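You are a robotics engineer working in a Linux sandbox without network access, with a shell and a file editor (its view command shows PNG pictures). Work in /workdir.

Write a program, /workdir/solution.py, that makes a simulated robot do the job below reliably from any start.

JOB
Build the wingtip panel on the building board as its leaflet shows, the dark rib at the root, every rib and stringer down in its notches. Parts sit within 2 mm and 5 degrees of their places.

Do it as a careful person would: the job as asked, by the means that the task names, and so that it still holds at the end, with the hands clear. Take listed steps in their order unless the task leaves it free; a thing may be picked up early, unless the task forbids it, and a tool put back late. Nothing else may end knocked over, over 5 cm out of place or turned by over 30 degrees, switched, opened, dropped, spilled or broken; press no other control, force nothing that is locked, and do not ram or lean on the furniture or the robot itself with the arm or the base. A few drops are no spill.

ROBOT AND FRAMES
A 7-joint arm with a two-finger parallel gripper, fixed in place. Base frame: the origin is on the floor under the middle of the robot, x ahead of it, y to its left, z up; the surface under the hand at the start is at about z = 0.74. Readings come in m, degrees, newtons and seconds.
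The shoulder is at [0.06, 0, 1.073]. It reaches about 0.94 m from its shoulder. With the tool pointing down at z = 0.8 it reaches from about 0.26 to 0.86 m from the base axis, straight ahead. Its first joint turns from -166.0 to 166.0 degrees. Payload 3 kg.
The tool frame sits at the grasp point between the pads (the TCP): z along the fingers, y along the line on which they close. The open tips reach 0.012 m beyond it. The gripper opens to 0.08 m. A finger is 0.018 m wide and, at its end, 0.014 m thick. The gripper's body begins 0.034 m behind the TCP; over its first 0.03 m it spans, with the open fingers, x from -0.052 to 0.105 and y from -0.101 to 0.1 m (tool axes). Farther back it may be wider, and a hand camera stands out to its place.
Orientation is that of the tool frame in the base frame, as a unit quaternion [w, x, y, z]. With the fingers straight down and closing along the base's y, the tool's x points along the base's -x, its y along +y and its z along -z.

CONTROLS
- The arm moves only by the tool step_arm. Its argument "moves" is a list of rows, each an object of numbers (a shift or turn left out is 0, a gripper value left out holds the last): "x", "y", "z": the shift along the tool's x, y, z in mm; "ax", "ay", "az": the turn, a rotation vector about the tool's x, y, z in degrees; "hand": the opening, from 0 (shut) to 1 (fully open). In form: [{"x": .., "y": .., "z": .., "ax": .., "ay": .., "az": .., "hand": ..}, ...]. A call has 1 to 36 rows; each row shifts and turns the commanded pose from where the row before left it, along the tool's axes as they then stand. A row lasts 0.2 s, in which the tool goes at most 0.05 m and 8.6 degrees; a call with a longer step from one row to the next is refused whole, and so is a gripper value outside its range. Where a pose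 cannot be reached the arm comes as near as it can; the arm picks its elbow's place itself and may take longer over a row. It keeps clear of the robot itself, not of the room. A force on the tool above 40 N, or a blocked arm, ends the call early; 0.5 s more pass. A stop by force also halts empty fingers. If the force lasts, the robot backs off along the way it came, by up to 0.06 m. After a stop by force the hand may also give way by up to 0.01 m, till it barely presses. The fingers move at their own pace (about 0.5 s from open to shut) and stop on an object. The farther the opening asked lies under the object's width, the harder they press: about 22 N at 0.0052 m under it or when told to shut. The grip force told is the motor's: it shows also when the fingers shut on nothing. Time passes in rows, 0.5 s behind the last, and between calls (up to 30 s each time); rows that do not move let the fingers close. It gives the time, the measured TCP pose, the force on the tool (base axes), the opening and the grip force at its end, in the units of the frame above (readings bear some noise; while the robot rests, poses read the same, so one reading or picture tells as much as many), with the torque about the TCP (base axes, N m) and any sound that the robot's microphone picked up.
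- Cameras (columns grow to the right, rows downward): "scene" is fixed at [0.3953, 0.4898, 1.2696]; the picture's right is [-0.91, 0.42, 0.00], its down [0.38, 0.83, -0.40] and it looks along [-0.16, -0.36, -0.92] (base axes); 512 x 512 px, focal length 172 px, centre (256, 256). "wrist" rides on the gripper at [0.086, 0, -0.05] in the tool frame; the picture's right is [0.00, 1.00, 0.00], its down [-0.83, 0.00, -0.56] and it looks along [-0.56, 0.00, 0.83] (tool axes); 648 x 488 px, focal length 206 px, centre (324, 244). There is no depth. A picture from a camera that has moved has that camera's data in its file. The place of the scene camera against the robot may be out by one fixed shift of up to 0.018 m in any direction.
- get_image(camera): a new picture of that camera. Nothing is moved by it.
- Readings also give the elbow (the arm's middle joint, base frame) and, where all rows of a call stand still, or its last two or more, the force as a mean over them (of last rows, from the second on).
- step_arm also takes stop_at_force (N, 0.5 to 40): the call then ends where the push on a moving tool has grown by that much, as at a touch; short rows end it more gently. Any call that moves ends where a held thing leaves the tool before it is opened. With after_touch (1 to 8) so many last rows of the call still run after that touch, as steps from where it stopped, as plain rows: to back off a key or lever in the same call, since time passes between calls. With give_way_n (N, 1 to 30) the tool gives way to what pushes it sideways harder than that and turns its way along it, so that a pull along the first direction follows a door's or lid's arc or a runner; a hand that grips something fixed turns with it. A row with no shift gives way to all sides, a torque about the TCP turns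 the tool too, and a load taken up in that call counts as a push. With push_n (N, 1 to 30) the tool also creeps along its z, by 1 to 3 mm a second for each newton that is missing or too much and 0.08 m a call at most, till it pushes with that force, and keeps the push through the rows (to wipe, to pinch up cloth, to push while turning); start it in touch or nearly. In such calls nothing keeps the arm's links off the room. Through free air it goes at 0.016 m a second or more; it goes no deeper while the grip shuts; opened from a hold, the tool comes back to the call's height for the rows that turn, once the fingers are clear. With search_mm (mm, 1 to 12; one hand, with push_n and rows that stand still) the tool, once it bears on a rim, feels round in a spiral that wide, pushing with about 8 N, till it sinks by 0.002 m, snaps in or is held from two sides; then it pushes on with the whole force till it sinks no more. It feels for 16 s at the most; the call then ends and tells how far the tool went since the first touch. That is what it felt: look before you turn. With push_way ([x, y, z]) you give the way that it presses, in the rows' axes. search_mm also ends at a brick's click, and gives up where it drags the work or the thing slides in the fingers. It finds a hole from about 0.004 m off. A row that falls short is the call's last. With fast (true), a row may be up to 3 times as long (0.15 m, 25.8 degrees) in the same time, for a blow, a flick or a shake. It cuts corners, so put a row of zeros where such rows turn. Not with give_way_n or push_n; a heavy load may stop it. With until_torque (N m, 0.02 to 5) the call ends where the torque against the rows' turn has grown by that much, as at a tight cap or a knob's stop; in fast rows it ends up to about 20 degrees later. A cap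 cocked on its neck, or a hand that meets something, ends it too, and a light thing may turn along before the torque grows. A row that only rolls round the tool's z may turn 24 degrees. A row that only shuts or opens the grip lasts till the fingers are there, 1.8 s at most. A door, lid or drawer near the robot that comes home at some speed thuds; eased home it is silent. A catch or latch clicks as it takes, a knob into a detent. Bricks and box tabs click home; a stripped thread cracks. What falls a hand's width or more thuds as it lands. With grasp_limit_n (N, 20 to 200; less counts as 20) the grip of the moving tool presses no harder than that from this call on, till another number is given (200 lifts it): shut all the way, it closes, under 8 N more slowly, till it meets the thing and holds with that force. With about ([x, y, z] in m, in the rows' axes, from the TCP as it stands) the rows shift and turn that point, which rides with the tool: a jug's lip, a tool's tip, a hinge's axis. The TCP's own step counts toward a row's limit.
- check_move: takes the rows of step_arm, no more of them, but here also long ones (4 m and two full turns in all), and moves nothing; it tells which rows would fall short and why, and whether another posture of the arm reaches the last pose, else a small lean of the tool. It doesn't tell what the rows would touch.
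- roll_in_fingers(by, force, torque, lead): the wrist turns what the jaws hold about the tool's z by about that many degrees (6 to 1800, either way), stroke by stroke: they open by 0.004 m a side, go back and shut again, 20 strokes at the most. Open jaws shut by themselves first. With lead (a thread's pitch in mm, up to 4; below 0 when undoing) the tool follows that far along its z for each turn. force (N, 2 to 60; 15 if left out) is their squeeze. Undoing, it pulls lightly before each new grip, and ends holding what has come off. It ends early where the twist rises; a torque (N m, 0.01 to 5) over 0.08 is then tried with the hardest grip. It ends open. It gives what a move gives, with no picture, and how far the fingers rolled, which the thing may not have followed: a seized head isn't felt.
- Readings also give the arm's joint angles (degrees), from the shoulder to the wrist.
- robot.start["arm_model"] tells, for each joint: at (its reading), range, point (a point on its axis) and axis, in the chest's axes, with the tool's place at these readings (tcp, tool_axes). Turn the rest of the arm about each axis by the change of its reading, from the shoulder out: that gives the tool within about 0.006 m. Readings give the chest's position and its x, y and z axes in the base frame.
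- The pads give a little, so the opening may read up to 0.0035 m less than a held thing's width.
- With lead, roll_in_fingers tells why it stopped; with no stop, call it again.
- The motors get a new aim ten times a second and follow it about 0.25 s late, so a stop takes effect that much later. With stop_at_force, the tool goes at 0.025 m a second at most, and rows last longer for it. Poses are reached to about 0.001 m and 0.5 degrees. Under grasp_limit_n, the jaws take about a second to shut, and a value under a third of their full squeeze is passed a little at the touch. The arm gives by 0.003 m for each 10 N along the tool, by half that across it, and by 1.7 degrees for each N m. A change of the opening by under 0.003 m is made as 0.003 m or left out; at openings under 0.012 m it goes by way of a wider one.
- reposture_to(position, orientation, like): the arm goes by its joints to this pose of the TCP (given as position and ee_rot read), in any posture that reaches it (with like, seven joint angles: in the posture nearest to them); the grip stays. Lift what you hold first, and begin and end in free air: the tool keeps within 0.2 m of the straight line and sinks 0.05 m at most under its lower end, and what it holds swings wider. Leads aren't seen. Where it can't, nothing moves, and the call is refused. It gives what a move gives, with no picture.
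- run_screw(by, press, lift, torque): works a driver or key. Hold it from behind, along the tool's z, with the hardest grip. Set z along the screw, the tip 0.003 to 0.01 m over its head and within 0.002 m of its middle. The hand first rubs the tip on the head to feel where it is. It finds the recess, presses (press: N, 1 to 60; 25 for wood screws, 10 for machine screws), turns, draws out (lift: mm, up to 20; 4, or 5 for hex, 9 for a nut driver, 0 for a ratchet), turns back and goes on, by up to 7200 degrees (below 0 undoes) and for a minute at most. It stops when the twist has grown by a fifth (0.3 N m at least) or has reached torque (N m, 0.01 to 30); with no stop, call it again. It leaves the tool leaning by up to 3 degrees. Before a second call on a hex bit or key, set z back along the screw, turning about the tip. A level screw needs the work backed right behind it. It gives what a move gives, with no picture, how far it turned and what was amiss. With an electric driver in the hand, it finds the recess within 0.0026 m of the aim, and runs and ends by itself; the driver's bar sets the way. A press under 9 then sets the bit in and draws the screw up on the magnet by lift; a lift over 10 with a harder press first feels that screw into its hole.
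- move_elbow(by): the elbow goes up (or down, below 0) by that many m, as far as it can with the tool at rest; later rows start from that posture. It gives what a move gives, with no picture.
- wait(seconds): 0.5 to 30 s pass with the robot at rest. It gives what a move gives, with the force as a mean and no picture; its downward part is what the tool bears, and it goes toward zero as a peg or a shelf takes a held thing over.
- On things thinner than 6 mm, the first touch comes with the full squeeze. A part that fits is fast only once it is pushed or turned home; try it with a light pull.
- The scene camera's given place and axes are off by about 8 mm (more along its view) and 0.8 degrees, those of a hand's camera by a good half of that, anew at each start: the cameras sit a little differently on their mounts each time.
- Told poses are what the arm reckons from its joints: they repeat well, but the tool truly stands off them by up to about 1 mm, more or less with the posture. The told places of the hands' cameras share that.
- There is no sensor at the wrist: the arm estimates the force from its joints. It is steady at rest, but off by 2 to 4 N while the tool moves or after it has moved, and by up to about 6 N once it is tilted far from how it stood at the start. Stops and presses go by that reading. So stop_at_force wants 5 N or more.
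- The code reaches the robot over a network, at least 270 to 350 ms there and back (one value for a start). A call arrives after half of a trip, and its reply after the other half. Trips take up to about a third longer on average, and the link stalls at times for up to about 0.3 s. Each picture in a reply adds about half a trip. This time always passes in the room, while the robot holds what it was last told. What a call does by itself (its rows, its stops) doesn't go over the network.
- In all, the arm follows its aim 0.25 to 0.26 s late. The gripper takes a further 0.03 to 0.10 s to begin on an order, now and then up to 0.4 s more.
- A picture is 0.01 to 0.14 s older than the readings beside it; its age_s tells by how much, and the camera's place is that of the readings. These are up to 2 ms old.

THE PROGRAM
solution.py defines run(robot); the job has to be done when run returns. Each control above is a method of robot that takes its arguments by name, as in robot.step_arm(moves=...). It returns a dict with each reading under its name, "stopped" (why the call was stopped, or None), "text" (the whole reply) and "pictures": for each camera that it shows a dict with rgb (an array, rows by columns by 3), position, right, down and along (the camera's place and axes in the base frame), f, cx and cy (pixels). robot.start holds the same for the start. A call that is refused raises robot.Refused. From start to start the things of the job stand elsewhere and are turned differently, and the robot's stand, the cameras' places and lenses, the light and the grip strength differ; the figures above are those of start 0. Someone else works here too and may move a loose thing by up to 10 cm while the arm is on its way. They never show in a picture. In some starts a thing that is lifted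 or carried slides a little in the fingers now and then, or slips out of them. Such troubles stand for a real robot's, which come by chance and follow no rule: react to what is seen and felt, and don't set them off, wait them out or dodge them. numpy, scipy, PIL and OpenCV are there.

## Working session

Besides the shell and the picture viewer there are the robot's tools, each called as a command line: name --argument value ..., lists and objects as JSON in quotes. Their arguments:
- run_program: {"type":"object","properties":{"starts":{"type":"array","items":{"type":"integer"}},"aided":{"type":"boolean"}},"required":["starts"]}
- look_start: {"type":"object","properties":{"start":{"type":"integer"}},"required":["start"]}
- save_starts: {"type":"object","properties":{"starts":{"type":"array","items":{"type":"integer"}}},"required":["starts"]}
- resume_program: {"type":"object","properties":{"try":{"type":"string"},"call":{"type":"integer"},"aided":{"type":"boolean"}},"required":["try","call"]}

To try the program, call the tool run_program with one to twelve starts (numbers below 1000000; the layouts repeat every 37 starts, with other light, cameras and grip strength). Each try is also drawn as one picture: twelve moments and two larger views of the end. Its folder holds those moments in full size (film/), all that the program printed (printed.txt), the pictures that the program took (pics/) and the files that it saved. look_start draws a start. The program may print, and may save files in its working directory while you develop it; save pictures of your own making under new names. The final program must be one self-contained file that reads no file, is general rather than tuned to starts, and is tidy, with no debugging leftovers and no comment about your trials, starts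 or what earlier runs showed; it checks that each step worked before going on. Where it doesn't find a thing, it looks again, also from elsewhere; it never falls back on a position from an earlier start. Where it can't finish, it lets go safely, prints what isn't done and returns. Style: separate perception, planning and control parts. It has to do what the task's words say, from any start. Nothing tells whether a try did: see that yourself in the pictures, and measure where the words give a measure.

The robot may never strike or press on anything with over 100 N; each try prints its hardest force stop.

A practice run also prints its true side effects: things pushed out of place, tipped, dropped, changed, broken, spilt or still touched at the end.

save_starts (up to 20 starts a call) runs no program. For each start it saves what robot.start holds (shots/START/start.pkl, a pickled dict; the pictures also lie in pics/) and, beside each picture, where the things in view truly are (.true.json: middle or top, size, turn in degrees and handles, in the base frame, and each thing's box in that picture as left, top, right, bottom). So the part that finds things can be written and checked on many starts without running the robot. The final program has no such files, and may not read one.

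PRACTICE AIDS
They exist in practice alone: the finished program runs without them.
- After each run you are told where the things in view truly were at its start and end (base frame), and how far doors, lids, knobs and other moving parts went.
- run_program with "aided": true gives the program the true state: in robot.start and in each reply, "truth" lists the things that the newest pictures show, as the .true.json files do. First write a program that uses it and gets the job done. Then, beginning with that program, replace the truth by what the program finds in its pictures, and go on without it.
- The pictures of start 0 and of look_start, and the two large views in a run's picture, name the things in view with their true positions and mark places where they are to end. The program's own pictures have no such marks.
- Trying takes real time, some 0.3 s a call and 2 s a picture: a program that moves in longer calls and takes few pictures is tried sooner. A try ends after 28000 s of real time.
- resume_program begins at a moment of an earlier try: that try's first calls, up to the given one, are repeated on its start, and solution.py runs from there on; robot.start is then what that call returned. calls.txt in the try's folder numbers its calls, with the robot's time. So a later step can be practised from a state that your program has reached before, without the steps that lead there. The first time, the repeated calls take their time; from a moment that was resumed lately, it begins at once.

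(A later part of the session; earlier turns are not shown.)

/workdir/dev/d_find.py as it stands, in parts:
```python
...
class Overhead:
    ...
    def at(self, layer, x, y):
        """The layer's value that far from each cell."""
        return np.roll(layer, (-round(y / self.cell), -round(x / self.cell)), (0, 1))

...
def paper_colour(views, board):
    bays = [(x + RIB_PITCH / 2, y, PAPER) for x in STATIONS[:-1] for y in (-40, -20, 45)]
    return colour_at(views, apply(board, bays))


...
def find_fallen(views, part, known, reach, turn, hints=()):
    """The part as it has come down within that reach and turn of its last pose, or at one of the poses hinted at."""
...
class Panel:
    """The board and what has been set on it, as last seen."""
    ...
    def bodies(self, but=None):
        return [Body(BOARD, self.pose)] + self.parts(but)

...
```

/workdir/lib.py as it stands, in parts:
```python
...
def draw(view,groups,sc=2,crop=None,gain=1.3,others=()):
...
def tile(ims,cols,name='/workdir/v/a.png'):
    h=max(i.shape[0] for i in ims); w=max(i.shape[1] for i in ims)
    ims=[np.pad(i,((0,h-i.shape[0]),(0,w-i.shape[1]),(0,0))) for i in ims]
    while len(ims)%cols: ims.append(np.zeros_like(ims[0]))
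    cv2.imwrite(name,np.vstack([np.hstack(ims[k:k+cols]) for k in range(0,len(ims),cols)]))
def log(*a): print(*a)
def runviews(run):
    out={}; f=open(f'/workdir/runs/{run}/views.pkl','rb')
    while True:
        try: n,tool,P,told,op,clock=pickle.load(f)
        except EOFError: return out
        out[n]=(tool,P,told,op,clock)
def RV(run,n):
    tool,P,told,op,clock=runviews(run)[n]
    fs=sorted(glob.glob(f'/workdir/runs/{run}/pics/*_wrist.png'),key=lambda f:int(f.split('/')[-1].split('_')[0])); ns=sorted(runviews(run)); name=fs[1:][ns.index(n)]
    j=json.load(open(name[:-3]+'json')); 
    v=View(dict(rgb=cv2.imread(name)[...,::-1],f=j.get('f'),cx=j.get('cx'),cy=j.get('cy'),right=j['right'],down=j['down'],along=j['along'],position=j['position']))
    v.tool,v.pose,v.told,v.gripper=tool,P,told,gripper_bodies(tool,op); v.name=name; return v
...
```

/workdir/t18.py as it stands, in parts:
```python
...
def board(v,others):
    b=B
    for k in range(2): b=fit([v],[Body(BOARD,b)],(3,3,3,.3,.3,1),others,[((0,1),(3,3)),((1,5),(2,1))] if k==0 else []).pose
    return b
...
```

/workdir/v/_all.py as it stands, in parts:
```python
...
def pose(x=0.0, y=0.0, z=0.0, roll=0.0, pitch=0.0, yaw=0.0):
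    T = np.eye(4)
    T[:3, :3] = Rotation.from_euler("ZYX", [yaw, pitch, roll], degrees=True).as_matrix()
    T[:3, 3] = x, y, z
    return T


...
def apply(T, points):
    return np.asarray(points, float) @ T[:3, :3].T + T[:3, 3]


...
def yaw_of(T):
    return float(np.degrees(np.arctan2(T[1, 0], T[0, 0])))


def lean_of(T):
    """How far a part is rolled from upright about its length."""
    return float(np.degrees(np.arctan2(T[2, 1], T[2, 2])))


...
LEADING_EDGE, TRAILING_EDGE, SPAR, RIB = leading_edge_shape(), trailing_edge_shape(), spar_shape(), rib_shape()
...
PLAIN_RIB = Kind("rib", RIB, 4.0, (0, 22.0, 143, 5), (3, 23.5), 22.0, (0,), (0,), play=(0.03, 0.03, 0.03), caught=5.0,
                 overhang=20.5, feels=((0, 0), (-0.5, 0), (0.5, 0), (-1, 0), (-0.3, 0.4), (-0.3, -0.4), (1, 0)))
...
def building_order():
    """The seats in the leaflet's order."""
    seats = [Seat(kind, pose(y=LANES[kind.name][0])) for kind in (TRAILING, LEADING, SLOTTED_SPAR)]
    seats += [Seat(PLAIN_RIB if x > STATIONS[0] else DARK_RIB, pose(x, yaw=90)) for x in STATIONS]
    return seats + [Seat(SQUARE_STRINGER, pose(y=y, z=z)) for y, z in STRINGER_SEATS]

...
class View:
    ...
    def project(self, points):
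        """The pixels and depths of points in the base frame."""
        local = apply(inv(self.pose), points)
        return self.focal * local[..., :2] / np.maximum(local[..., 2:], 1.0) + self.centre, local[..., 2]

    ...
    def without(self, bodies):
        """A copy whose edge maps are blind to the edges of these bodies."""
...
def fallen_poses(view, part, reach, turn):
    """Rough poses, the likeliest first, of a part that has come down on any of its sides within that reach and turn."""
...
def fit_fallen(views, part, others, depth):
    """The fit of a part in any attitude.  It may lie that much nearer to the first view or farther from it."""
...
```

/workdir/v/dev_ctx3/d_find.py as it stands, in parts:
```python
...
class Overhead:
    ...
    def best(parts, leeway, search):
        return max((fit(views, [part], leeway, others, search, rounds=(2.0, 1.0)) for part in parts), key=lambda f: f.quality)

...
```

```bash
cd /workdir; cat dev/d_find.py
```

```text
# ======================================================================================
# Perception: finding things anywhere in a picture
# ======================================================================================


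def redness(rgb):
    return rgb[..., 0] - 2 * rgb[..., 1] + rgb[..., 2]


def blueness(rgb):
    return np.clip(6 * (rgb[..., 2] - rgb[..., 0]) / (rgb[..., 2] + rgb[..., 0] + 10) - 0.4, 0, 1)


def whiteness(rgb):
    return rgb.min(-1)


class Overhead:
    """Features of a picture, laid out on a level square as seen from above."""

    def __init__(self, view, features, centre, radius, cell=2.0):
        self.centre, self.cell, self.middle = np.asarray(centre, float), cell, int(radius / cell)
        steps = np.arange(-self.middle, self.middle + 1) * cell
        pixels, depth = view.project(self.centre + np.stack(np.broadcast_arrays(steps, steps[:, None], 0), -1))
        seen = (depth > 10) & np.all((pixels > 0) & (pixels < view.size - 1), -1)
        seen &= np.hypot(steps, steps[:, None]) < radius
        colours = view.colours(pixels)
        self.layers = [np.where(seen, f(colours), np.nan).astype(np.float32) for f in features]

    def box(self, layer, length, width):
        """The layer's mean over a box around each cell."""
        kernels = [np.clip(size / self.cell / 2 + 0.5 - np.abs(np.arange(-n, n + 1)), 0, 1).astype(np.float32)
                   for size in (length, width) for n in [int(size / self.cell / 2 + 0.499)]]
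        return cv2.sepFilter2D(layer, -1, *(k / k.sum() for k in kernels))

    def at(self, layer, x, y):
        """The layer's value that far from each cell."""
        return np.roll(layer, (-round(y / self.cell), -round(x / self.cell)), (0, 1))

    def matches(self, response, turns, count, size):
        """The level poses with the best response, no two of them within a box of that size."""
        found, side = [], 2 * self.middle + 1
        for turn in turns:
            warp = cv2.getRotationMatrix2D((self.middle, self.middle), float(turn), 1.0)
            score = np.nan_to_num(response(self, *(cv2.warpAffine(layer, warp, (side, side), borderValue=np.nan)
                                                   for layer in self.layers)))
            for _ in range(count):
                _, best, _, (i, j) = cv2.minMaxLoc(score)
                found.append((best, turn, (i - self.middle) * self.cell, (j - self.middle) * self.cell))
                di, dj = (int(s / self.cell / 2) for s in size)
                score[max(j - dj, 0):j + dj + 1, max(i - di, 0):i + di + 1] = 0
        kept = []
        for best, turn, x, y in sorted(found, reverse=True)[:40 * count]:
            T = pose(*self.centre, yaw=turn) @ pose(x, y)
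            if best > 0 and all(np.any(np.abs(apply(inv(K), T[:3, 3])[:2]) > np.divide(size, 2)) for _, K in kept):
                kept.append((best, T))
        return kept[:count]


def board_response(top, red, white):
    """Six red brackets with paper between them."""
    red = top.box(red, 16, 14)
    brackets = np.sort([np.nan_to_num(top.at(red, x, y)) for x in (-162, 162) for y, _ in LANES.values()], 0)
    return np.minimum(brackets[1] + brackets[0], top.box(np.nan_to_num(white), 300, 180))


def rack_response(top, blue):
    """A blue plate of the rack's size, barred by ribs, with no blue around it."""
    blue = cv2.morphologyEx(np.nan_to_num(blue), cv2.MORPH_CLOSE, np.ones((int(100 / top.cell) | 1, 3)))
    return 2 * top.box(blue, 162, 200) - top.box(blue, 182, 220) * 1.6


def leaflet_response(top, white):
    """A white sheet that begins along a straight edge of the leaflet's width."""
    sheet = top.box(white, 20, 12)
    step = np.minimum(top.at(sheet, 0, 9), top.at(sheet, 0, 40) + 40) - top.at(top.box(white, 20, 4), 0, -3)
    return top.box(np.nan_to_num(step).clip(-10, 60), LEAFLET_SIZE[0], 2)


def crest_response(length, width):
    """A bar of that size that stands out from what is on both sides of it."""
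    def response(top, wood):
        beside = top.box(wood, 14, 3)
        contrast = top.box(wood, 14, width) - np.maximum(*(top.at(beside, 0, s * (width / 2 + 4)) for s in (-1, 1)))
        unseen = top.box(np.isnan(contrast).astype(np.float32), length, 2)
        return top.box(np.nan_to_num(contrast, nan=8).clip(-4, 30), length, 2) * (unseen < 0.4)
    return response


def find_board(view, centre, radius, others=()):
    top = Overhead(view, (redness, whiteness), (*centre[:2], BOARD_Z + 6), radius, 4.0)
    fits = [fit([view], [Body(BOARD, shifted(T, z=-6) @ pose(yaw=turn))], (15, 15, 8, 1, 1, 3), others,
                [((0, 1), (10, 10)), ((1, 5), (5, 3)), ((0, 2), (5, 8))])
            for score, T in top.matches(board_response, range(0, 360, 3), 2, (300, 200)) if score > 30
            for turn in (0, 180)]
    return max(fits, key=lambda f: f.support, default=None)


def find_leaflet(views, board):
    """It is sought beside the board, with its face toward the robot."""
    facing = np.degrees(np.arctan2(board.pose[1, 3], board.pose[0, 3])) - 90 + np.arange(-60, 61, 1.5)
    tops = [Overhead(view, (whiteness,), (*board.pose[:2, 3], TABLE_Z), 520, 3.0) for view in views]
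    fits = [fit(views, [Body(LEAFLET, T)], (30, 15, 1, 0.3, 0.3, 3), [board], [((0, 1), (40, 15)), ((0, 5), (10, 3))])
            for top in tops for _, T in top.matches(leaflet_response, facing, 3, (420, 60))]
    return max(fits, key=lambda f: f.support, default=None)


def blue_plates(view, centre, radius, count):
    top = Overhead(view, (blueness,), (*centre[:2], TABLE_Z + RACK_FLOOR), radius, 4.0)
    return [level(T, TABLE_Z) for score, T in top.matches(rack_response, range(0, 180, 5), count, (300, 300))
            if score > 0.1]


def find_rack(view, centre, others):
    search = [((0, 1), (25, 25)), ((1, 5), (8, 8)), ((0, 5), (8, 3))]
    return max((fit([view], [Body(RACK, T @ pose(yaw=turn))], (20, 20, 2, 0.5, 0.5, 5), others, search)
                for T in blue_plates(view, centre, 260, 2) for turn in (0, 90)), key=lambda f: f.quality, default=None)


def find_ribs(views, rack, others):
    """The ribs that stand in the rack's slots."""
    ribs = []
    for y in RACK_SLOTS:
        slot = level(rack.pose @ pose(y=y), TABLE_Z + RACK_FLOOR)
        trials = []
        for kind, turn in itertools.product((PLAIN_RIB, DARK_RIB), (0, 180)):
            seen = fit(views, [kind.at(slot @ pose(yaw=turn))], (3, 2, 0.3, 1, 0.2, 1), [rack] + others,
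                       [((0, 1), (5, 3))], rounds=(2.0, 1.0))
            rib = Part(RIB, seen.pose, kind, seen.quality)
            if has_its_colour(views, rib):
                trials.append(rib)
        log('   slot', [(t.kind.name, round(t.quality, 2)) for t in trials], top_colour(views, rib))  #DBG
        ribs += sorted(trials, key=lambda rib: rib.quality)[-1:]
    return [rib for rib in ribs if rib.quality > 0.45]


def crests(view, kind, centre, radius, known):
    """The poses of bars that look like the top of such a part and belong to nothing known, the likeliest first."""
    def is_known(bar):
        line = apply(bar, np.outer(np.linspace(-0.5, 0.5, 15), (length, 0, 0)))
        pixels = view.project(line)[0]
        return np.mean(view.sees(line, leaflets)) < 0.5 or np.median(taken.query(pixels)[0]) < 4

    _, height, length, width = kind.crest
    leaflets = [body for body in known if body.shape is LEAFLET]
    taken = cKDTree(np.vstack([(-99, -99)] + [view.project(apply(b.pose, b.shape.points))[0]
                                              for b in known if isinstance(b, Part)]))
    top = Overhead(view, (woodiness,), (*centre[:2], TABLE_Z + REST_HEIGHT / 2 + height), radius)
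    bars = top.matches(crest_response(length, width), np.arange(0, 180, 316 / length), 30, (1.6 * length, width + 22))
    return [bar for _, bar in bars if not is_known(bar)]


def poses_under(views, kind, bar):
    """The poses that a part may have whose top the first view shows as this bar."""
    x, height, length, width = kind.crest
    eye, ends = views[0].pose[:3, 3], apply(bar, [(-length / 2, 0, 0), (length / 2, 0, 0)])

    def raised(levels):
        a, b = eye + (ends - eye) * ((TABLE_Z + height + np.array(levels) - eye[2]) / (ends[:, 2] - eye[2]))[:, None]
        along, across = unit(b - a), unit(np.cross((0, 0, 1), b - a))
        return frame([along, across, np.cross(along, across)], (a + b) / 2)

    def contrast(T):
        wood = np.array([woodiness(v.colours(v.project(apply(T, band))[0])) for v in views])
        return np.clip(wood[:, 1:4].mean(1) - np.maximum(wood[:, 0], wood[:, 4]), -4, 25).mean() - abs(T[2, 0])

    band = np.array([[(a * length, b * (width / 2 + 1.5), 0) for a in np.linspace(-0.45, 0.45, 30)]
                     for b in (-1.5, -0.6, 0, 0.6, 1.5)])
    top = max(map(raised, itertools.product(range(0, 25, 2), repeat=2)), key=contrast)
    return [top @ pose(yaw=turn) @ pose(-x, 0, -height) for turn in ((0,) if kind.symmetric else (0, 180))]


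def colour_at(views, points):
    return np.median(np.vstack([v.colours(v.project(points)[0]) / v.white for v in views]), 0)


def paper_colour(views, board):
    bays = [(x + RIB_PITCH / 2, y, PAPER) for x in STATIONS[:-1] for y in (-40, -20, 45)]
    return colour_at(views, apply(board, bays))


def top_colour(views, part):
    if part.shape is RIB:
        points = [(x, 0, z) for x, z in ((2, 26), (9, 26.8), (15, 27.6), (22, 28), (28, 28.2), (35, 27.3))]
    else:
        points = [(x + RIB_PITCH / 2, 0, part.kind.crest[1]) for x in STATIONS[:-1]]
    return colour_at(views, apply(part.pose, points))


def has_its_colour(views, part):
    red, green, blue = top_colour(views, part)
    return blue < 0.83 * red and (part.shape is not RIB or (green < 0.79 * red) == (part.kind is DARK_RIB))


def overlap(a, b):
    """The share of the first body's middle line that runs through the second."""
    line = np.linspace(a.shape.low * (1, 0, 0), a.shape.high * (1, 0, 0), 15) + (0, 0, a.shape.high[2] / 2)
    points = apply(inv(b.pose) @ a.pose, line)
    return np.mean(np.all((points > b.shape.low - (2, 5, 12)) & (points < b.shape.high + (2, 5, 12)), 1))


def find_strips(views, wanted, centre, radius, known):
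    """Loose strips around a point, the likeliest first; wanted tells how many there may be of each kind."""
    trials = []
    for kind, count in wanted.items():
        search = [((1, 2), (4, 4)), ((4, 5), (1.5, 2)), ((0, 1), (25, 2))]
        search += [((1, 3), (5, 12))] * (kind is SLOTTED_SPAR)
        leeway = (30, 8, 3, 5 if kind is SLOTTED_SPAR else 0.5, 2, 3)
        for bar in crests(views[0], kind, centre, radius, known)[:count + 4]:
            seen = max((fit(views, [kind.at(T)], leeway, known, search, rounds=(2.0, 1.0))
                        for T in poses_under(views, kind, bar)), key=lambda f: f.quality)
            part = Part(kind.shape, seen.pose, kind, seen.quality * min(1.0, seen.samples / 100))
            if has_its_colour(views, part) and all(v.sees(part.pose[None, :3, 3]) for v in views):
                trials.append(part)
    found = []
    for part in sorted(trials, key=lambda p: 0.2 * (p.shape is STRINGER) - p.quality):
        room = sum(p.kind is part.kind for p in found) < wanted[part.kind]
        if part.quality > 0.5 and room and all(overlap(part, p) < 0.4 for p in found):
            found.append(part)
    return found


def fallen_poses(view, part, reach, turn):
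    """Rough poses, the likeliest first, of a part that has come down on any of its sides within that reach and turn."""
    shape, (x, y, _) = part.shape, part.middle
    half = shape.high[0]
    steps = np.array([(a, b, 0, 0, 0, 0)
                      for a in np.arange(-reach, reach, half / 18) for b in np.arange(-reach, reach, 2.0)])
    found = []
    for roll, height, yaw in itertools.product(range(0, part.kind.period, 30), (6, 32),
                                               np.arange(-turn, turn, 210 / half)):
        T, side = pose(x, y, TABLE_Z + height, yaw=yaw_of(part.pose) + yaw), pose(roll=roll) @ pose(*-shape.middle)
        outline = Outline(view, [part.at(T @ side)], ())
        if len(outline) > 10:
            merits = outline.merits(T, steps) / np.sqrt(outline.weights.sum())
            found.append((merits.max(), roll, T @ from_step(steps[merits.argmax()]) @ side))
    kept = []
    for _, roll, T in sorted(found, key=lambda f: -f[0]):
        ends = view.project(apply(T, shape.middle + np.outer((-1, 1), (half, 0, 0))))[0]
        if all(roll != other or np.abs(ends - others).max() > 14 for other, others, _ in kept):
            kept.append((roll, ends, T))
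    return [T for _, _, T in kept]


def fit_fallen(views, part, others, depth):
    """The fit of a part in any attitude.  It may lie that much nearer to the first view or farther from it."""
    middle, along = part.middle, part.pose[:3, 0]
    across = unit(np.cross(views[0].pose[:3, 3] - middle, along))
    lever = inv(part.pose) @ frame([along, across, np.cross(along, across)], middle)
    tilt = np.degrees(0.5 * depth / part.shape.high[0])
    search = [((2, 4), (depth, tilt)), ((0, 5), (12, 1.5)), ((1, 3), (3, 16)), ((2, 4), (4, 2))]
    return fit(views, [part], (10, 5, 10, 15, 5, 3), others, search, rounds=(2.0, 1.5, 1.0), lever=lever)


def find_fallen(views, part, known, reach, turn, hints=()):
    """The part as it has come down within that reach and turn of its last pose, or at one of the poses hinted at."""
    def tried(ordered, T):
        seen = fit_fallen(ordered, part.at(T), (), 26)
        return scored(fit_fallen(ordered, part.at(seen.pose), known, 4))

    def scored(seen):
        trial = part.at(seen.pose)
        points = apply(trial.pose, trial.shape.points)
        buried = sum(b.shape.contains(apply(inv(b.pose), points)).mean() for b in known)
        is_possible = points[:, 2].min() > TABLE_Z - 4 and buried < 0.25 and has_its_colour(views, trial)
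        return replace(trial, quality=seen.quality * min(1.0, seen.samples / 150) * is_possible)

    blind = [view.without(known) for view in views]
    trials = [tried(ordered, T) for ordered in (blind, blind[::-1])
              for T in fallen_poses(ordered[0], part, reach, turn)[:9]]
    trials += [scored(fit_fallen(blind, part.at(T), known, 6)) for T in (part.pose, *hints)]
    best = max(trials, key=lambda p: p.quality)
    trials += [tried(blind, best.rolled(angle).pose) for angle in (180, -lean_of(best.pose), -2 * lean_of(best.pose))]
    best = max(trials, key=lambda p: p.quality)
    if part.shape is not RIB:
        trials += [tried(blind, best.pose @ pose(side * RIB_PITCH)) for side in (-1, 1)]
    best = max(trials, key=lambda p: p.quality)
    return best.rolled(-part.kind.period * round(lean_of(best.pose) / part.kind.period))


def fit_below(view, part, others):
    """The fit of a part from just over it, before it is taken.  One that seemed to lean may stand upright after all."""
    lean, top = lean_of(part.pose), pose(z=part.shape.high[2])
    guesses = [part] + [part.at(part.pose @ top @ pose(roll=-lean) @ inv(top))] * (2 < abs(lean) < UPRIGHT)
    fits = [fit([view], [guess], (3, 2, 0.5, 0.5, 0.2, 1), others, search, lever=inv(guess.pose) @ unrolled(guess.pose))
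            for guess in guesses for search in ([((1, 5), (3, 1))], [((1, 5), (5, 2)), ((0, 1), (6, 1))])]
    return max(fits, key=lambda f: f.quality)


def between_pads(local):
    """The pose in the tool's frame that a part takes when the pads shut on its sides."""
    across = np.array([0.0, np.sign(local[1, 1]), 0.0])
    along = unit(local[:3, 0] * (1, 0, 1))
    return frame([along, across, np.cross(along, across)], local[:3, 3] * (1, 0, 1))


def fit_held(view, part, others, play):
    """The fit of a part between the fingers.  Seen end on, it tells little of how it sits along the pads, so its x, z
    and pitch keep within the play, unless a wide search shows clearly that it has slid or tipped about the pads."""
    def fitted(T, x, z, pitch, search=()):
        expected = view.tool @ between_pads(inv(view.tool) @ T)
        return fit([view], [part.at(T)], (x, 0.6, z, 0.5, pitch, 0.7), others, search, expected, (1.5, 1.0), pads)

    def is_clear(seen):
        return seen.support > 0.85 and seen.lengthwise > 0.7

    pads = pose(*apply(inv(part.pose) @ view.tool, (0, 0, 4)))
    kept = fitted(part.pose, *play)
    if is_clear(kept):
        return kept
    trials = [fitted(fitted(part.pose, 0.3, 3, 3, search).pose, 0.3, 3, 3) for search in ([((2, 4), (8, 7))], ())]
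    if part.shape is not RIB:
        drawn = [fitted(fitted(seen.pose, 2, *play[1:], [((0,), (4,))]).pose, 2, *play[1:])
                 for seen in (kept, trials[0])]
        trials += filter(is_clear, drawn)
    slid = max(trials, key=lambda f: f.quality - 0.02 * abs(to_step(inv(kept.pose) @ f.pose)[2]) ** 0.5)
    log('  slid?', kept.support, kept.lengthwise, slid.support, slid.lengthwise, to_step(inv(part.pose) @ slid.pose)[::2])  #DBG
    return slid if slid.quality > kept.quality + 0.12 else kept


class HandCamera:
    """Takes views whose place follows from the tool's.  white: the colour in which it shows white paper."""

    def __init__(self, arm):
        self.arm = arm
        self.mount = inv(arm.tool) @ View(arm.reply["pictures"]["wrist"]).told
        self.correction, self.white = np.eye(4), np.ones(3)

    def look(self):
        view = View(self.arm.picture("wrist"))
        view.tool = view.told @ inv(self.mount)
        view.tool[:3, 3] = self.arm.tool[:3, 3]
        view.told = view.tool @ self.mount
        view.pose, view.white = view.told @ self.correction, self.white
        view.gripper = gripper_bodies(view.tool, self.arm.opening)
        keep(view, self.arm)  #DBG
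        return view


class Panel:
    """The board and what has been set on it, as last seen."""

    def __init__(self, board):
        self.pose = board
        self.seats = building_order()

    @property
    def facing(self):
        """The board's frame, turned end for end where its far edge is the one toward the robot."""
        return min(self.pose, self.pose @ END_FOR_END, key=lambda T: np.linalg.norm(apply(T, (0, NEAR_EDGE, 0))))

    def parts(self, but=None):
        return [s.kind.at(self.pose @ s.filled) for s in self.seats if s.filled is not None and s is not but]

    def bodies(self, but=None):
        return [Body(BOARD, self.pose)] + self.parts(but)

    def bearers(self, seat):
        """The seats of the parts into whose notches this seat's part goes."""
        return {RIB: self.seats[:3], STRINGER: self.seats[3:9]}.get(seat.kind.shape, [])

    def is_free(self, seat):
        """Whether nothing sits in the notches of this seat's part."""
        return all(other.filled is None for other in self.seats if seat in self.bearers(other))

    def follow(self, view, others=(), reach=0.0):
        """Takes the board's pose from a view; false if the view does not show it about there."""
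        def fitted(search):
            return fit([view], self.bodies(), (3, 3, 0.7, 0.15, 0.15, 1), others, search, level(self.pose, BOARD_Z))

        seen = fitted(())
        if reach or seen.support < 0.65:
            seen = max(seen, fitted([((0, 1), (reach + 6, reach + 6)), ((1, 5), (2, 1))]), key=lambda f: f.support)
        log('  follow', seen.support, seen.samples, to_step(inv(self.pose) @ seen.pose))  #DBG
        if seen.support < 0.5 or seen.samples < 60:
            return False
        self.pose = seen.pose
        return True

    def refit(self, seat, views, leeway, others=(), search=()):
        """The fit of a seat's part in views that are placed by this board's pose."""
        return fit(views, [seat.kind.at(self.pose @ seat.filled)], leeway, self.bodies(seat) + list(others), search)
```

```bash
cd /workdir; cat > t29.py <<'E'
exec(open('lib.py').read())
run=sys.argv[1]
ns=sorted(runviews(run)); ims=[]
for n in map(int,sys.argv[2:]):
    n=min(ns,key=lambda m:abs(m-n)); v=RV(run,n); ims.append(np.clip(v.rgb[...,::-1]*1.2,0,255).astype(np.uint8)[:440]); print(n,v.name)
tile(ims,2)
E
python3 t29.py 043_start10 260 262 264 266; grep -n -e '  sits' -e '  stuck' -e '=====' runs/043_start5/log.txt | sed 's/  */ /g' | awk -F'sits' '{print substr($0,1,60)}' | grep -e sits | tail -5;  grep -c . /dev/null; grep -l 'sits (0, 0.4)' runs/0[34]*/log.txt
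```

```text
260 /workdir/runs/043_start10/pics/299_wrist.png
262 /workdir/runs/043_start10/pics/301_wrist.png
264 /workdir/runs/043_start10/pics/303_wrist.png
266 /workdir/runs/043_start10/pics/305_wrist.png
68:[59] sits (0, 0) [-0.28 0.16 5.14 0.08 0.71 -0.03]
114:[91] sits (0, 0) [-0.29 0.4 2.98 0.22 0.03 0.01]
145:[115] sits (0, 0) [ 0.38 -0.27 0.45 0.06 -0.16 0.01]
217:[160] sits (0, 0) [-1.12 0.7 -0.28 -0.06 0.17 0.04]
262:[189] sits (0, 0) [-0.49 0.19 0.45 0.18 0.13 0.06]
0
runs/031_start44/log.txt
runs/037_start11/log.txt
runs/037_start8/log.txt
```

View /workdir/v/a.png

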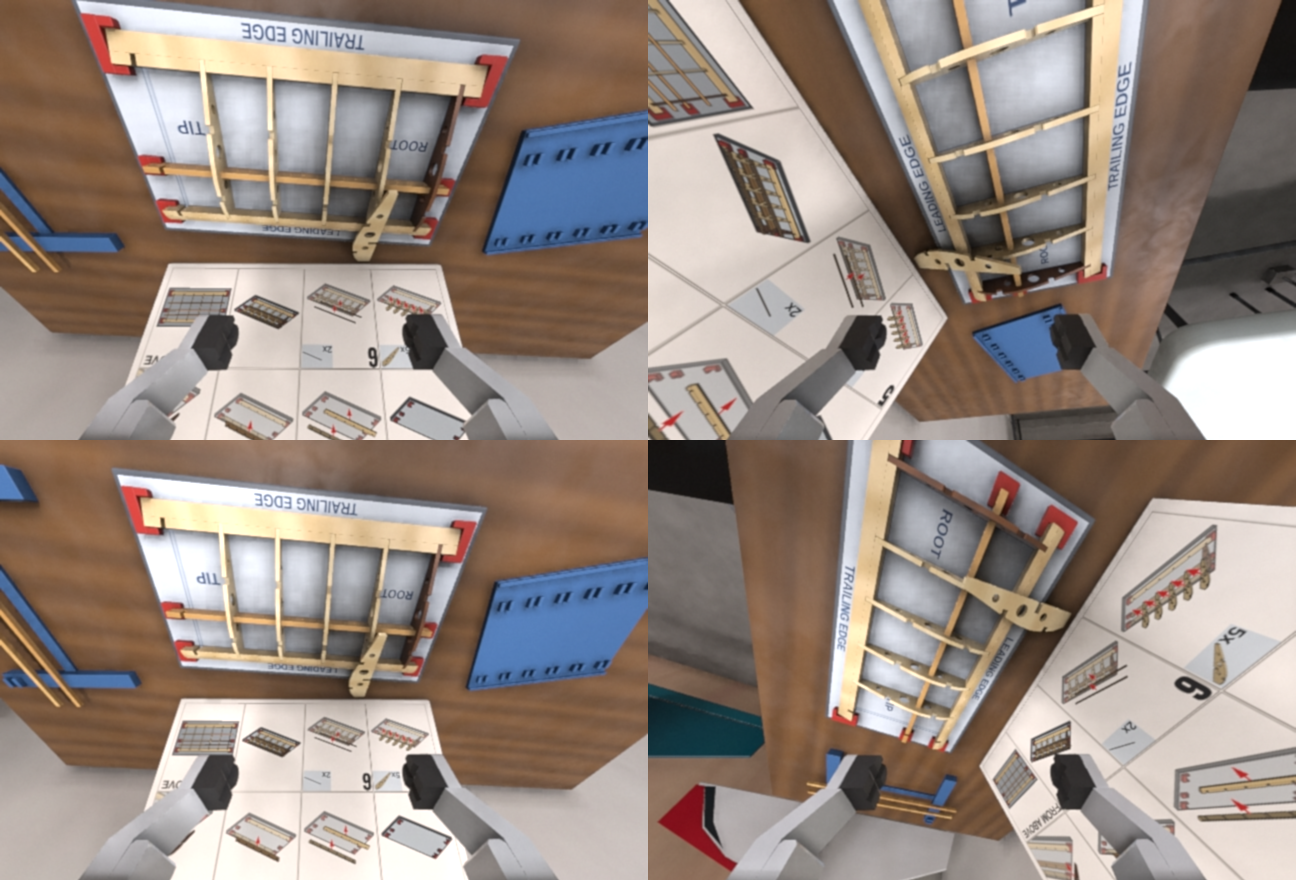

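```bash
cd /workdir; cat dev/c_fit.py | sed -n 150,259p; cat t2[5-8].py | head -60; grep -n 'calibration' runs/043_start10/log.txt; grep follow runs/043_start10/log.txt | tail -1; ls runs/0*/state_*.pkl | cut -d/ -f2 | cut -c1-3 | uniq -c
```

```text
        found = score[rows, best] > 0
        return np.where(found, offset, 0.0), found * middle ** 2 / (middle ** 2 + 7.0 ** 2)

    def rates(self, T):
        """How far each sample moves across its edge for a step of the bodies in the frame T."""
        local = apply(inv(self.view.pose), self.points)
        slope = np.column_stack([self.across, -np.sum(self.across * local[:, :2], 1) / local[:, 2]])
        slope = (self.view.focal / local[:, 2:] * slope) @ self.view.pose[:3, :3].T @ T[:3, :3]
        return np.hstack([slope, np.radians(np.cross(apply(inv(T), self.points), slope))])

    def merits(self, T, steps):
        """How well the samples would lie on edges after each step of the bodies in the frame T."""
        view, own = self.view, apply(inv(T), self.points)
        motions = np.concatenate([np.tile(np.eye(3), (len(self), 1, 1)),
                                  np.radians(np.cross(np.eye(3), own[:, None]))], 1)
        to_camera = inv(view.pose) @ T
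        motions = (motions @ to_camera[:3, :3].T).astype(np.float32)
        x, y, z = (place[:, None] + motion @ steps.T.astype(np.float32)
                   for place, motion in zip(apply(to_camera, own).T.astype(np.float32), np.moveaxis(motions, 2, 0)))
        column, row = (np.clip(view.focal * a / z + float(middle + 0.5), 0, int(size) - 1).astype(np.int32)
                       for a, middle, size in zip((x, y), view.centre, view.size))
        direction = np.abs(self.across @ DIRECTIONS.T).argmax(1)
        side = self.wood_side * np.sum(self.across * DIRECTIONS[direction], 1)
        layer = direction + len(DIRECTIONS) * np.select([self.is_line, side > 0, side < 0], [1, 2, 3])
        return self.weights @ view.edge_maps[layer[:, None], row, column]


@dataclass
class Fit:
    pose: np.ndarray
    support: float = 0.0
    lengthwise: float = 0.0
    samples: float = 0.0

    @property
    def quality(self):
        return (self.support + self.lengthwise) / 2


def slide(outlines, T, axes, spans):
    """The step along the given axes, within their spans, that lays the samples best on edges."""
    speeds = np.percentile(np.abs(np.vstack([o.rates(T)[:, axes] for o in outlines])), 99, axis=0)
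    counts = np.clip(spans * speeds / (0.45 * len(axes)), 1, 40).astype(int)
    grids = [np.linspace(-span, span, 2 * count + 1) for span, count in zip(spans, counts)]
    steps = np.zeros((np.prod([len(g) for g in grids]), 6))
    steps[:, axes] = list(itertools.product(*grids))
    score = np.concatenate([sum(o.merits(T, batch) for o in outlines)
                            for batch in np.array_split(steps, len(steps) // 600 + 1)])
    return steps[np.argmax(score - 0.01 * np.ptp(score) * np.sum((steps[:, axes] / spans) ** 2, 1))]


def fit(views, bodies, leeway, others=(), search=(), expected=None, rounds=(3.0, 1.5, 1.0), lever=np.eye(4)):
    """Moves the bodies as one until their edges lie on the pictures' edges; gives the first body's pose.

    leeway: how far that pose may be off the expected one, for each axis of a step.
    search: pairs of axes and spans to be tried exhaustively first, one after another.
    lever: the frame in which the steps are taken, posed in the first body's.
    """
    T = start = bodies[0].pose @ lever
    expected = start if expected is None else expected @ lever
    stiffness = np.diag(1.0 / np.square(leeway))

    def outlines_at(T):
        placed = [b.moved(T @ inv(start)) for b in bodies]
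        return [o for o in (Outline(v, placed, others) for v in views) if len(o) > 3]

    for axes, spans in search:
        outlines = outlines_at(T)
        if outlines:
            T = T @ from_step(slide(outlines, T, list(axes), np.array(spans, float)))
    support = lengthwise = samples = 0.0
    for spread in rounds:
        outlines = outlines_at(T)
        if not outlines:
            return Fit(T @ inv(lever))
        rates = np.vstack([o.rates(T) for o in outlines])
        weights = np.concatenate([o.weights for o in outlines])
        offsets, trust = np.hstack([o.nearest(spread) for o in outlines])
        astray, step = to_step(inv(expected) @ T), np.zeros(6)
        for scale in spread * np.array([1.0, 0.6, 0.4, 0.4]):
            w = weights * trust / (1 + ((offsets - rates @ step) / scale) ** 2) ** 2 / PIXEL_NOISE ** 2
            information = rates.T @ (rates * w[:, None])
            step = np.linalg.solve(information + stiffness, rates.T @ (w * offsets) - stiffness @ astray)
        T = T @ from_step(step)
        met = weights * (trust > 0.25) * np.exp(-0.5 * ((offsets - rates @ step) / 0.7) ** 2)
        crosswise = np.abs(rates[:, 0]) > 0.3 * np.linalg.norm(rates[:, :3], axis=1)
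        samples = weights.sum()
        support, lengthwise = met.sum() / samples, met[crosswise].sum() / (weights[crosswise].sum() + 1.0)
    return Fit(T @ inv(lever), support, lengthwise, samples)


def calibrate(views, expected):
    """The hand camera's true place on its mount, the board's pose, and the misfit, from views of the board."""
    def misfit(x):
        correction, board = from_step(x[:6]), expected @ from_step(x[6:])
        apart = [to_step(inv(board) @ told @ correction @ T) / (0.3, 0.3, 0.4, 0.15, 0.15, 0.06) for told, T in sights]
        return np.concatenate(apart + [x / (5, 5, 5, 0.7, 0.7, 0.7, 50, 50, 0.5, 0.05, 0.05, 20)])

    x = np.zeros(12)
    for heights, reach in (((-9, -3, 3, 9), 25), ((0,), 6)):
        board, search = expected @ from_step(x[6:]), [((0, 1), (reach, reach)), ((1, 5), (4, 2))]
        fits = [max((fit([view], [Body(BOARD, shifted(board, z=z))], (20, 20, 10, 1, 1, 2), (), search)
                     for z in heights), key=lambda f: f.support) for view in views]
        best = max(f.support for f in fits)
        sights = [(v.told, inv(v.pose) @ f.pose) for v, f in zip(views, fits) if f.support > 0.85 * best]
        x = least_squares(misfit, x, loss="soft_l1", f_scale=2.0).x
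        for view in views:
            view.pose = view.told @ from_step(x[:6])
    error = np.sqrt(np.mean(misfit(x) ** 2)) if len(sights) > 2 and best > 0.7 else np.inf
    return from_step(x[:6]), expected @ from_step(x[6:]), error
from lib import *
for run,n,T in (('040_start68',76,pose(834.87,158.73,740.76,yaw=34.66)@pose(roll=12.73)),('040_start68',82,pose(839.21,152.1,740.94,yaw=34.66)@pose(roll=-8.71))):
    v=RV(run,n); s=fit_below(v,SLOTTED_SPAR.at(T),[]); print(s.pose[:3,3],lean_of(s.pose),s.support,s.lengthwise)
from lib import *
import re
def nums(s): return [float(x) for x in re.findall(r'-?\d+\.?\d*(?:e-?\d+)?',s)]
R={}
for f in sorted(glob.glob('runs/031_*/log.txt')+glob.glob('runs/039*/log.txt')+glob.glob('runs/04*/log.txt')):
    run=f.split('/')[1]
    if run=='031_start40': continue
    for l in open(f):
        if '=====' in l: cur=l.split()[2]
        if '] grip ' in l: hold=from_step(np.array(nums(l.split('grip')[1])[1:7]))@inv(DOWN)
        if ' near ' in l and l[0]=='[' and cur in('dark','rib'):
            n=int(l[1:l.find(']')])-1; v=RV(run,n); kind=DARK_RIB if cur=='dark' else PLAIN_RIB
            part=kind.at(shifted(v.tool,z=-45)@inv(hold)); s=fit_below(v,part,[]); p=part.at(s.pose)
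            r,g,b=top_colour([v],p); other=fit_below(v,(PLAIN_RIB if cur=='dark' else DARK_RIB).at(part.pose),[])
            R.setdefault(cur,[]).append((g/r,b/r,s.quality,other.quality,has_its_colour([v],p)))
for k,v in R.items(): print(k,len(v),np.percentile(np.array(v,float),[0,3,50,97,100],axis=0).T.round(2))
from lib import *
import lib,re
def nums(s): return [float(x) for x in re.findall(r'-?\d+\.?\d*(?:e-?\d+)?',s)]
out=[]
for f in sorted(glob.glob('runs/03[01]_*/log.txt')+glob.glob('runs/039*/log.txt')+glob.glob('runs/04*/log.txt')):
    run=f.split('/')[1]
    l=next((l for l in open(f) if '] rack [' in l),None)
    if not l or run=='031_start40': continue
    n=int(l[1:l.find(']')]); x=nums(l.split('rack')[1]); ns=[k for k in sorted(runviews(run)) if k<n][-2:]
    views=[RV(run,k) for k in ns]; rack=Body(RACK,pose(*x[:3],yaw=x[3])); cs=[]
    for y in RACK_SLOTS:
        slot=level(rack.pose@pose(y=y),TABLE_Z+RACK_FLOOR); fs=[]
        for kind,turn in itertools.product((PLAIN_RIB,DARK_RIB),(0,180)):
            s=fit(views,[kind.at(slot@pose(yaw=turn))],(3,2,0.3,1,0.2,1),[rack],[((0,1),(5,3))],rounds=(2.0,1.0))
            fs.append((s.quality,*top_colour(views,kind.at(s.pose))))
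        cs.append(fs)
    out.append((run,np.array(cs)))
pickle.dump(out,open('v/ribcol.pkl','wb'))
rows=[]
for run,cs in out:
    c=np.array([fs[fs[:,0].argmax()] for fs in cs]); g=c[:,2]/c[:,1]; o=np.argsort(g); L=c[:,1:].sum(1)
    rows.append((g[o[0]],g[o[1]],g[o[1]]-g[o[0]],g[o[-1]]-g[o[1]],L[o[0]]/np.delete(L,o[0]).min(),(c[:,3]/c[:,1]).max(),c[:,0].min()))
np.set_printoptions(precision=3); print(len(rows)); print(np.percentile(rows,[0,5,50,95,100],axis=0))
from lib import *
import re
def nums(s): return [float(x) for x in re.findall(r'-?\d+\.?\d*(?:e-?\d+)?',s)]
rows=[]
for run,cs in pickle.load(open('v/ribcol.pkl','rb')):
    l=next(l for l in open(f'runs/{run}/log.txt') if 'calibration' in l); n=int(l[1:l.find(']')]); x=nums(l.split('calibration')[1])
    board=pose(*x[7:10],yaw=x[10]); views=[RV(run,k) for k in sorted(runviews(run)) if k<n][-4:]
    pts=apply(board,[(x,y,1) for x in (-112,-56,0,56,112) for y in (-40,-20,45)])
    w=np.median(np.vstack([v.colours(v.project(pts)[0]) for v in views]),0)
    c=np.array([fs[fs[:,0].argmax()] for fs in cs])[:,1:]; o=np.argsort(c[:,1]/c[:,0]); d,p=c[o[0]],c[o[1]]; dn,pn=d/w,p/w
    rows.append((w.max(),w[1]/w[0],w[2]/w[0],d[1]/d[0],p[1]/p[0],p[2]/p[0],dn[1]/dn[0],pn[1]/pn[0],pn[2]/pn[0]))
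np.set_printoptions(precision=3); print(np.percentile(rows,[0,5,50,95,100],axis=0)); print(np.std(rows,0))
4:[12] calibration [ 1.79 -0.8   0.74  0.5  -0.04 -0.09] 0.26 [461.65 454.51 756.01] -43.82
[250]   follow 0.79 2353.62 [-0.33  0.96 -0.11  0.01 -0.03 -0.01]
     31 027
```

```bash
cd /workdir; grep -l 'drops(' t*.py; cat $(grep -l 'drops(' t*.py | tail -1); nproc
```

```text
t1.py
t2.py
from lib import *
from multiprocessing import Pool
D=drops('027')
def one(i):
    s=D[i]; views=[RV(s['run'],n) for n in s['views']]; P,loose=scene_of(s); kind=KINDS[s['kind']]
    tool=views[0].tool; known=P.bodies()+loose
    held=hand((3,0,23.5),0); 
    yaw=yaw_of(s['board'])+90
    part=kind.at(pose(*s['at'],yaw=yaw)); t=time.time()
    R=find_fallen(views[:2],part,known,110,40)
    out=f"{i} {s['run']} {s['kind']} t={time.time()-t:.0f}s"
    for r in R[:2]:
        m=apply(r.pose,RIB.middle); tt=min((x for x in truths(s) if 'rib' in x['name']),key=lambda x:np.linalg.norm(1000*np.array(x['centre'])-m))
        out+=f" | q {r.quality:.2f} roll {np.degrees(np.arctan2(r.pose[2,1],r.pose[2,2])):.0f} err {m-1000*np.array(tt['centre'])} tilt {tt['tilt']}"
    print(out,flush=True)
    c=views[0].project(apply(R[0].pose,RIB.middle)[None])[0][0]; x0,y0=int(np.clip(c[0]-80,0,488)),int(np.clip(c[1]-80,0,328))
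    im=draw(views[0],[kind.at(R[0].pose)],2,(x0,y0,x0+160,y0+160),1.0,known); cv2.putText(im,str(i),(3,14),0,0.5,(0,255,255),1); return im
ids=[int(a) for a in sys.argv[1:]] or range(len(D))
tile(Pool(2).map(one,ids,1),6)
2
```

```bash
cd /workdir; cat > t30.py <<'E'
from lib import *
import lib,re
from multiprocessing import Pool
def nums(s): return [float(x) for x in re.findall(r'-?\d+\.?\d*(?:e-?\d+)?',s)]
cases=[]
for f in sorted(glob.glob('runs/03[3-9]*/log.txt')+glob.glob('runs/04*/log.txt')):
    run=f.split('/')[1]; L=open(f).read().split('\n'); done=set(); slip=None; board=None; k=0
    order=[str(s) for s in building_order()]
    for i,l in enumerate(L):
        if 'calibration' in l: x=nums(l.split('calibration')[1]); board=pose(*x[7:10],yaw=x[10]); cal=int(l[1:l.find(']')])
        if '=====' in l: cur=order.index(l.split('===== ')[1])
        if 'INSPECT' in l and l.rstrip().endswith('J'): done.add(cur)
        if 'SLIP at' in l: slip=(nums(l.split('SLIP at')[1])[:3],cur,int(l[1:l.find(']')])); k=0
        if 'fallen?' in l and slip and slip[1]==cur:
            n=int(l[1:l.find(']')]); x=nums(l.split('fallen?')[1]); k+=1
            cases.append((run,n,board,cal,sorted(done),slip,x))
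            if x[-1]>0.5 or k>=3: slip=None
def one(c):
    run,n,board,cal,done,(at,cur,sn),x=c; rv=runviews(run)
    views=[RV(run,k) for k in [k for k in sorted(rv) if k<n][-2:]]
    w=paper_colour([RV(run,k) for k in sorted(rv) if k<cal][-4:],board)
    for v in views: v.white=w
    P=Panel(board)
    for i in done: P.seats[i].filled=P.seats[i].place
    seat=P.seats[cur]; kind=seat.kind
    # yaw of the part at the slip: the tool's heading
    J=[l for l in open(f'runs/{run}/joints.txt') if int(l.split()[0])<=sn][-1].split(); 
    yaw=yaw_of(board@seat.place)
    if x[-1]>0.5: yaw=x[4]+5
    part=kind.at(pose(at[0],at[1],at[2]-25,yaw=yaw)); t=time.time(); reach=x[0]
    r=find_fallen(views,part,P.bodies(),reach,{30:12,110:40,220:60}[int(reach)],[board@seat.place])
    s=f'{run} {n} {kind.name[:6]} r{reach:.0f} was {x[-1]:.2f} now {r.quality:.2f} d{np.linalg.norm(r.middle-x[1:4]):.0f} lean {lean_of(r.pose):.0f} pitch {r.pose[2,0]*57.3:.0f} t{time.time()-t:.0f}'
    print(s,flush=True); return r.quality
if len(sys.argv)>1: cases=[c for c in cases if any(a in f'{c[0]}_{c[1]}' for a in sys.argv[1:])]
print(len(cases)); q=np.array(Pool(2).map(one,cases,1)); print((q>0.5).sum(),q.mean())
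E
PYTHONPATH=. python3 - <<'E'
from ed import *
s=open('dev/d_find.py').read()
s=s.replace("tilt = np.degrees(0.5 * depth / part.shape.high[0])","tilt = np.degrees(0.9 * depth / part.shape.high[0])")
open('dev/d_find.py','w').write(s)
E
timeout 570 python3 t30.py 043_ 2>&1 | tail -40
```

```text
25
043_start10 263 rib r30 was 0.42 now 0.34 d18 lean 5 pitch 5 t8
043_start10 267 rib r110 was 0.41 now 0.42 d13 lean 59 pitch -9 t70
043_start16 248 rib r30 was 0.87 now 0.87 d0 lean 88 pitch 8 t16
043_start16 366 string r30 was 0.87 now 0.87 d0 lean -15 pitch 4 t7
043_start17 207 rib r30 was 0.33 now 0.34 d11 lean -117 pitch 8 t10
043_start17 211 rib r110 was 0.79 now 0.77 d0 lean 35 pitch 4 t65
043_start17 317 string r30 was 0.85 now 0.86 d0 lean 27 pitch 7 t9
043_start18 203 rib r30 was 0.38 now 0.38 d60 lean 4 pitch -1 t13
043_start10 272 rib r220 was 0.42 now 0.29 d489 lean -165 pitch 7 t228
043_start18 381 string r30 was 0.34 now 0.39 d301 lean 0 pitch -4 t6
043_start18 207 rib r110 was 0.88 now 0.89 d0 lean 77 pitch 16 t77
043_start18 385 string r110 was 0.89 now 0.89 d0 lean -13 pitch 0 t33
043_start5 209 rib r30 was 0.38 now 0.23 d21 lean -154 pitch -3 t10
043_start6 184 rib r30 was 0.00 now 0.26 d66 lean 3 pitch 9 t19
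043_start5 213 rib r110 was 0.90 now 0.90 d0 lean 108 pitch 10 t61
043_start6 310 string r30 was 0.35 now 0.39 d86 lean -9 pitch -5 t7
043_start6 188 rib r110 was 0.81 now 0.82 d34 lean -0 pitch 0 t63
043_start7 120 dark r r30 was 0.38 now 0.35 d70 lean -6 pitch 1 t9
043_start6 314 string r110 was 0.86 now 0.86 d0 lean -13 pitch 5 t32
043_start7 324 string r30 was 0.73 now 0.59 d8 lean -19 pitch 0 t6
043_start9 269 rib r30 was 0.41 now 0.42 d52 lean -168 pitch 9 t8
043_start7 124 dark r r110 was 0.78 now 0.78 d0 lean 1 pitch -0 t70
043_start9 318 string r30 was 0.42 now 0.54 d47 lean 12 pitch 2 t8
043_start9 273 rib r110 was 0.78 now 0.80 d0 lean 0 pitch -4 t74
043_start9 322 string r110 was 0.85 now 0.84 d0 lean -25 pitch 6 t22
14 0.6041664154809687
```

```bash
cd /workdir; cat > t31.py <<'E'
import sys; sys.argv=['x','nothing']
src=open('t30.py').read().split('def one')[0]; exec(src)
c=[c for c in cases if c[0]=='043_start10' and c[1]==267][0]
run,n,board,cal,done,(at,cur,sn),x=c; rv=runviews(run)
views=[RV(run,k) for k in [k for k in sorted(rv) if k<n][-2:]]
w=paper_colour([RV(run,k) for k in sorted(rv) if k<cal][-4:],board)
for v in views: v.white=w
P=Panel(board)
for i in done: P.seats[i].filled=P.seats[i].place
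known=P.bodies(); blind=[v.without(known) for v in views]; best=None
for roll in (90,-90):
  for pitch in (10,18,25):
    T=pose(457,571,772,yaw=50)@pose(pitch=pitch)@pose(roll=roll)@pose(*-RIB.middle)
    s=fit_fallen(blind,PLAIN_RIB.at(T),(),8); s=fit_fallen(blind,PLAIN_RIB.at(s.pose),known,4); p=PLAIN_RIB.at(s.pose)
    print(roll,pitch,p.middle,yaw_of(s.pose),lean_of(s.pose),s.pose[2,0]*57.3,s.support,s.lengthwise,s.samples)
    if best is None or s.quality>best.quality: best=s
tile([draw(v,[PLAIN_RIB.at(best.pose)],3,(230,130,480,330),1.0,known) for v in views],2)
part=PLAIN_RIB.at(pose(at[0],at[1],at[2]-25,yaw=46)); tp=PLAIN_RIB.at(best.pose)
for v in blind:
    Ts=fallen_poses(v,part,110,40)
    e=lambda T:v.project(apply(T,RIB.middle+np.outer((-1,1),(71,0,0))))[0]
    for i,T in enumerate(Ts[:40]):
        d=np.abs(e(T)-e(best.pose)).max()
        if d<16: 
            s=fit_fallen([v]+[u for u in blind if u is not v],part.at(T),(),26); s=fit_fallen(blind,part.at(s.pose),known,4)
            print(i,round(d,1),lean_of(T),part.at(T).middle,'->',s.quality,part.at(s.pose).middle,s.pose[2,0]*57.3)
    print('--')
E
python3 t31.py
```

```text
90 10 [456.53 570.52 774.44] 50.226855422703544 92.8599123573107 -23.9312110086937 0.7391282387701194 0.5784973069273133 189.27500000000003
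90 18 [456.48 570.45 774.81] 50.32788498840399 88.69030090335646 -24.799663800646837 0.8075774957643613 0.7141553020340891 188.975
90 25 [456.44 570.4  774.87] 50.32239043630988 88.66293882529523 -24.790177286959903 0.8048394803473833 0.7251405550068323 191.9
-90 10 [456.7  571.69 765.18] 54.98866250517769 -89.3768997169447 -16.05443161135532 0.3577062222606098 0.46498713830711075 161.4
-90 18 [454.88 571.07 775.31] 53.62337151950749 -90.49430924538551 -24.656452383136642 0.2647286771575547 0.33110967465338986 189.5
-90 25 [455.29 571.9  771.84] 53.191032027995035 -83.36596449501907 -23.66508551874871 0.28251507294890676 0.34604702088426365 200.5
0 13.6 89.99999999999999 [454.63 582.63 746.  ] -> 0.4187172307007052 [454.3  577.29 755.57] -12.945441179822641
1 13.7 29.999999999999996 [455.01 600.75 746.  ] -> 0.2655699270335986 [455.22 603.61 740.61] -14.157513076067383
4 15.3 180.0 [446.55 586.44 746.  ] -> 0.33872003660331784 [456.01 586.97 749.99] -13.118392691542043
5 16.0 0.0 [454.65 595.9  746.  ] -> 0.3491593432337614 [457.14 600.23 741.01] -12.990768127515507
8 14.6 -120.00000000000001 [462.4 599.2 746. ] -> 0.22632220653137747 [465.87 589.62 769.43] -11.656847817498535
16 11.4 59.99999999999999 [457.29 592.12 746.  ] -> 0.3507830690565083 [459.05 600.4  731.49] -13.896430633276674
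19 12.7 119.99999999999999 [464.24 590.23 746.  ] -> 0.3371966649767 [460.88 594.33 733.52] -13.153555037258307
--
0 11.0 59.99999999999999 [462.72 574.6  746.  ] -> 0.42903445194510603 [462.98 572.88 754.12] -18.852331744976848
6 12.9 29.999999999999996 [459.53 577.   746.  ] -> 0.3986106248482582 [456.45 568.85 757.15] -12.503821400262465
10 13.8 150.0 [457.93 578.21 746.  ] -> 0.42307445456357573 [460.75 576.63 747.22] -15.3042393108381
11 11.9 119.99999999999999 [461.12 575.8  746.  ] -> 0.5440195702571311 [464.63 572.97 751.51] -20.134671299132048
13 6.0 89.99999999999999 [459.54 567.05 746.  ] -> 0.7736671482055439 [456.41 570.39 774.84] -24.74015378471714
16 14.3 119.99999999999999 [449.96 564.32 772.  ] -> 0.7618821242065328 [456.49 570.45 774.75] -24.778131673326094
32 11.2 59.99999999999999 [463.58 561.14 746.  ] -> 0.40946473746259554 [460.67 562.82 753.9 ] -5.390105232963552
--
```

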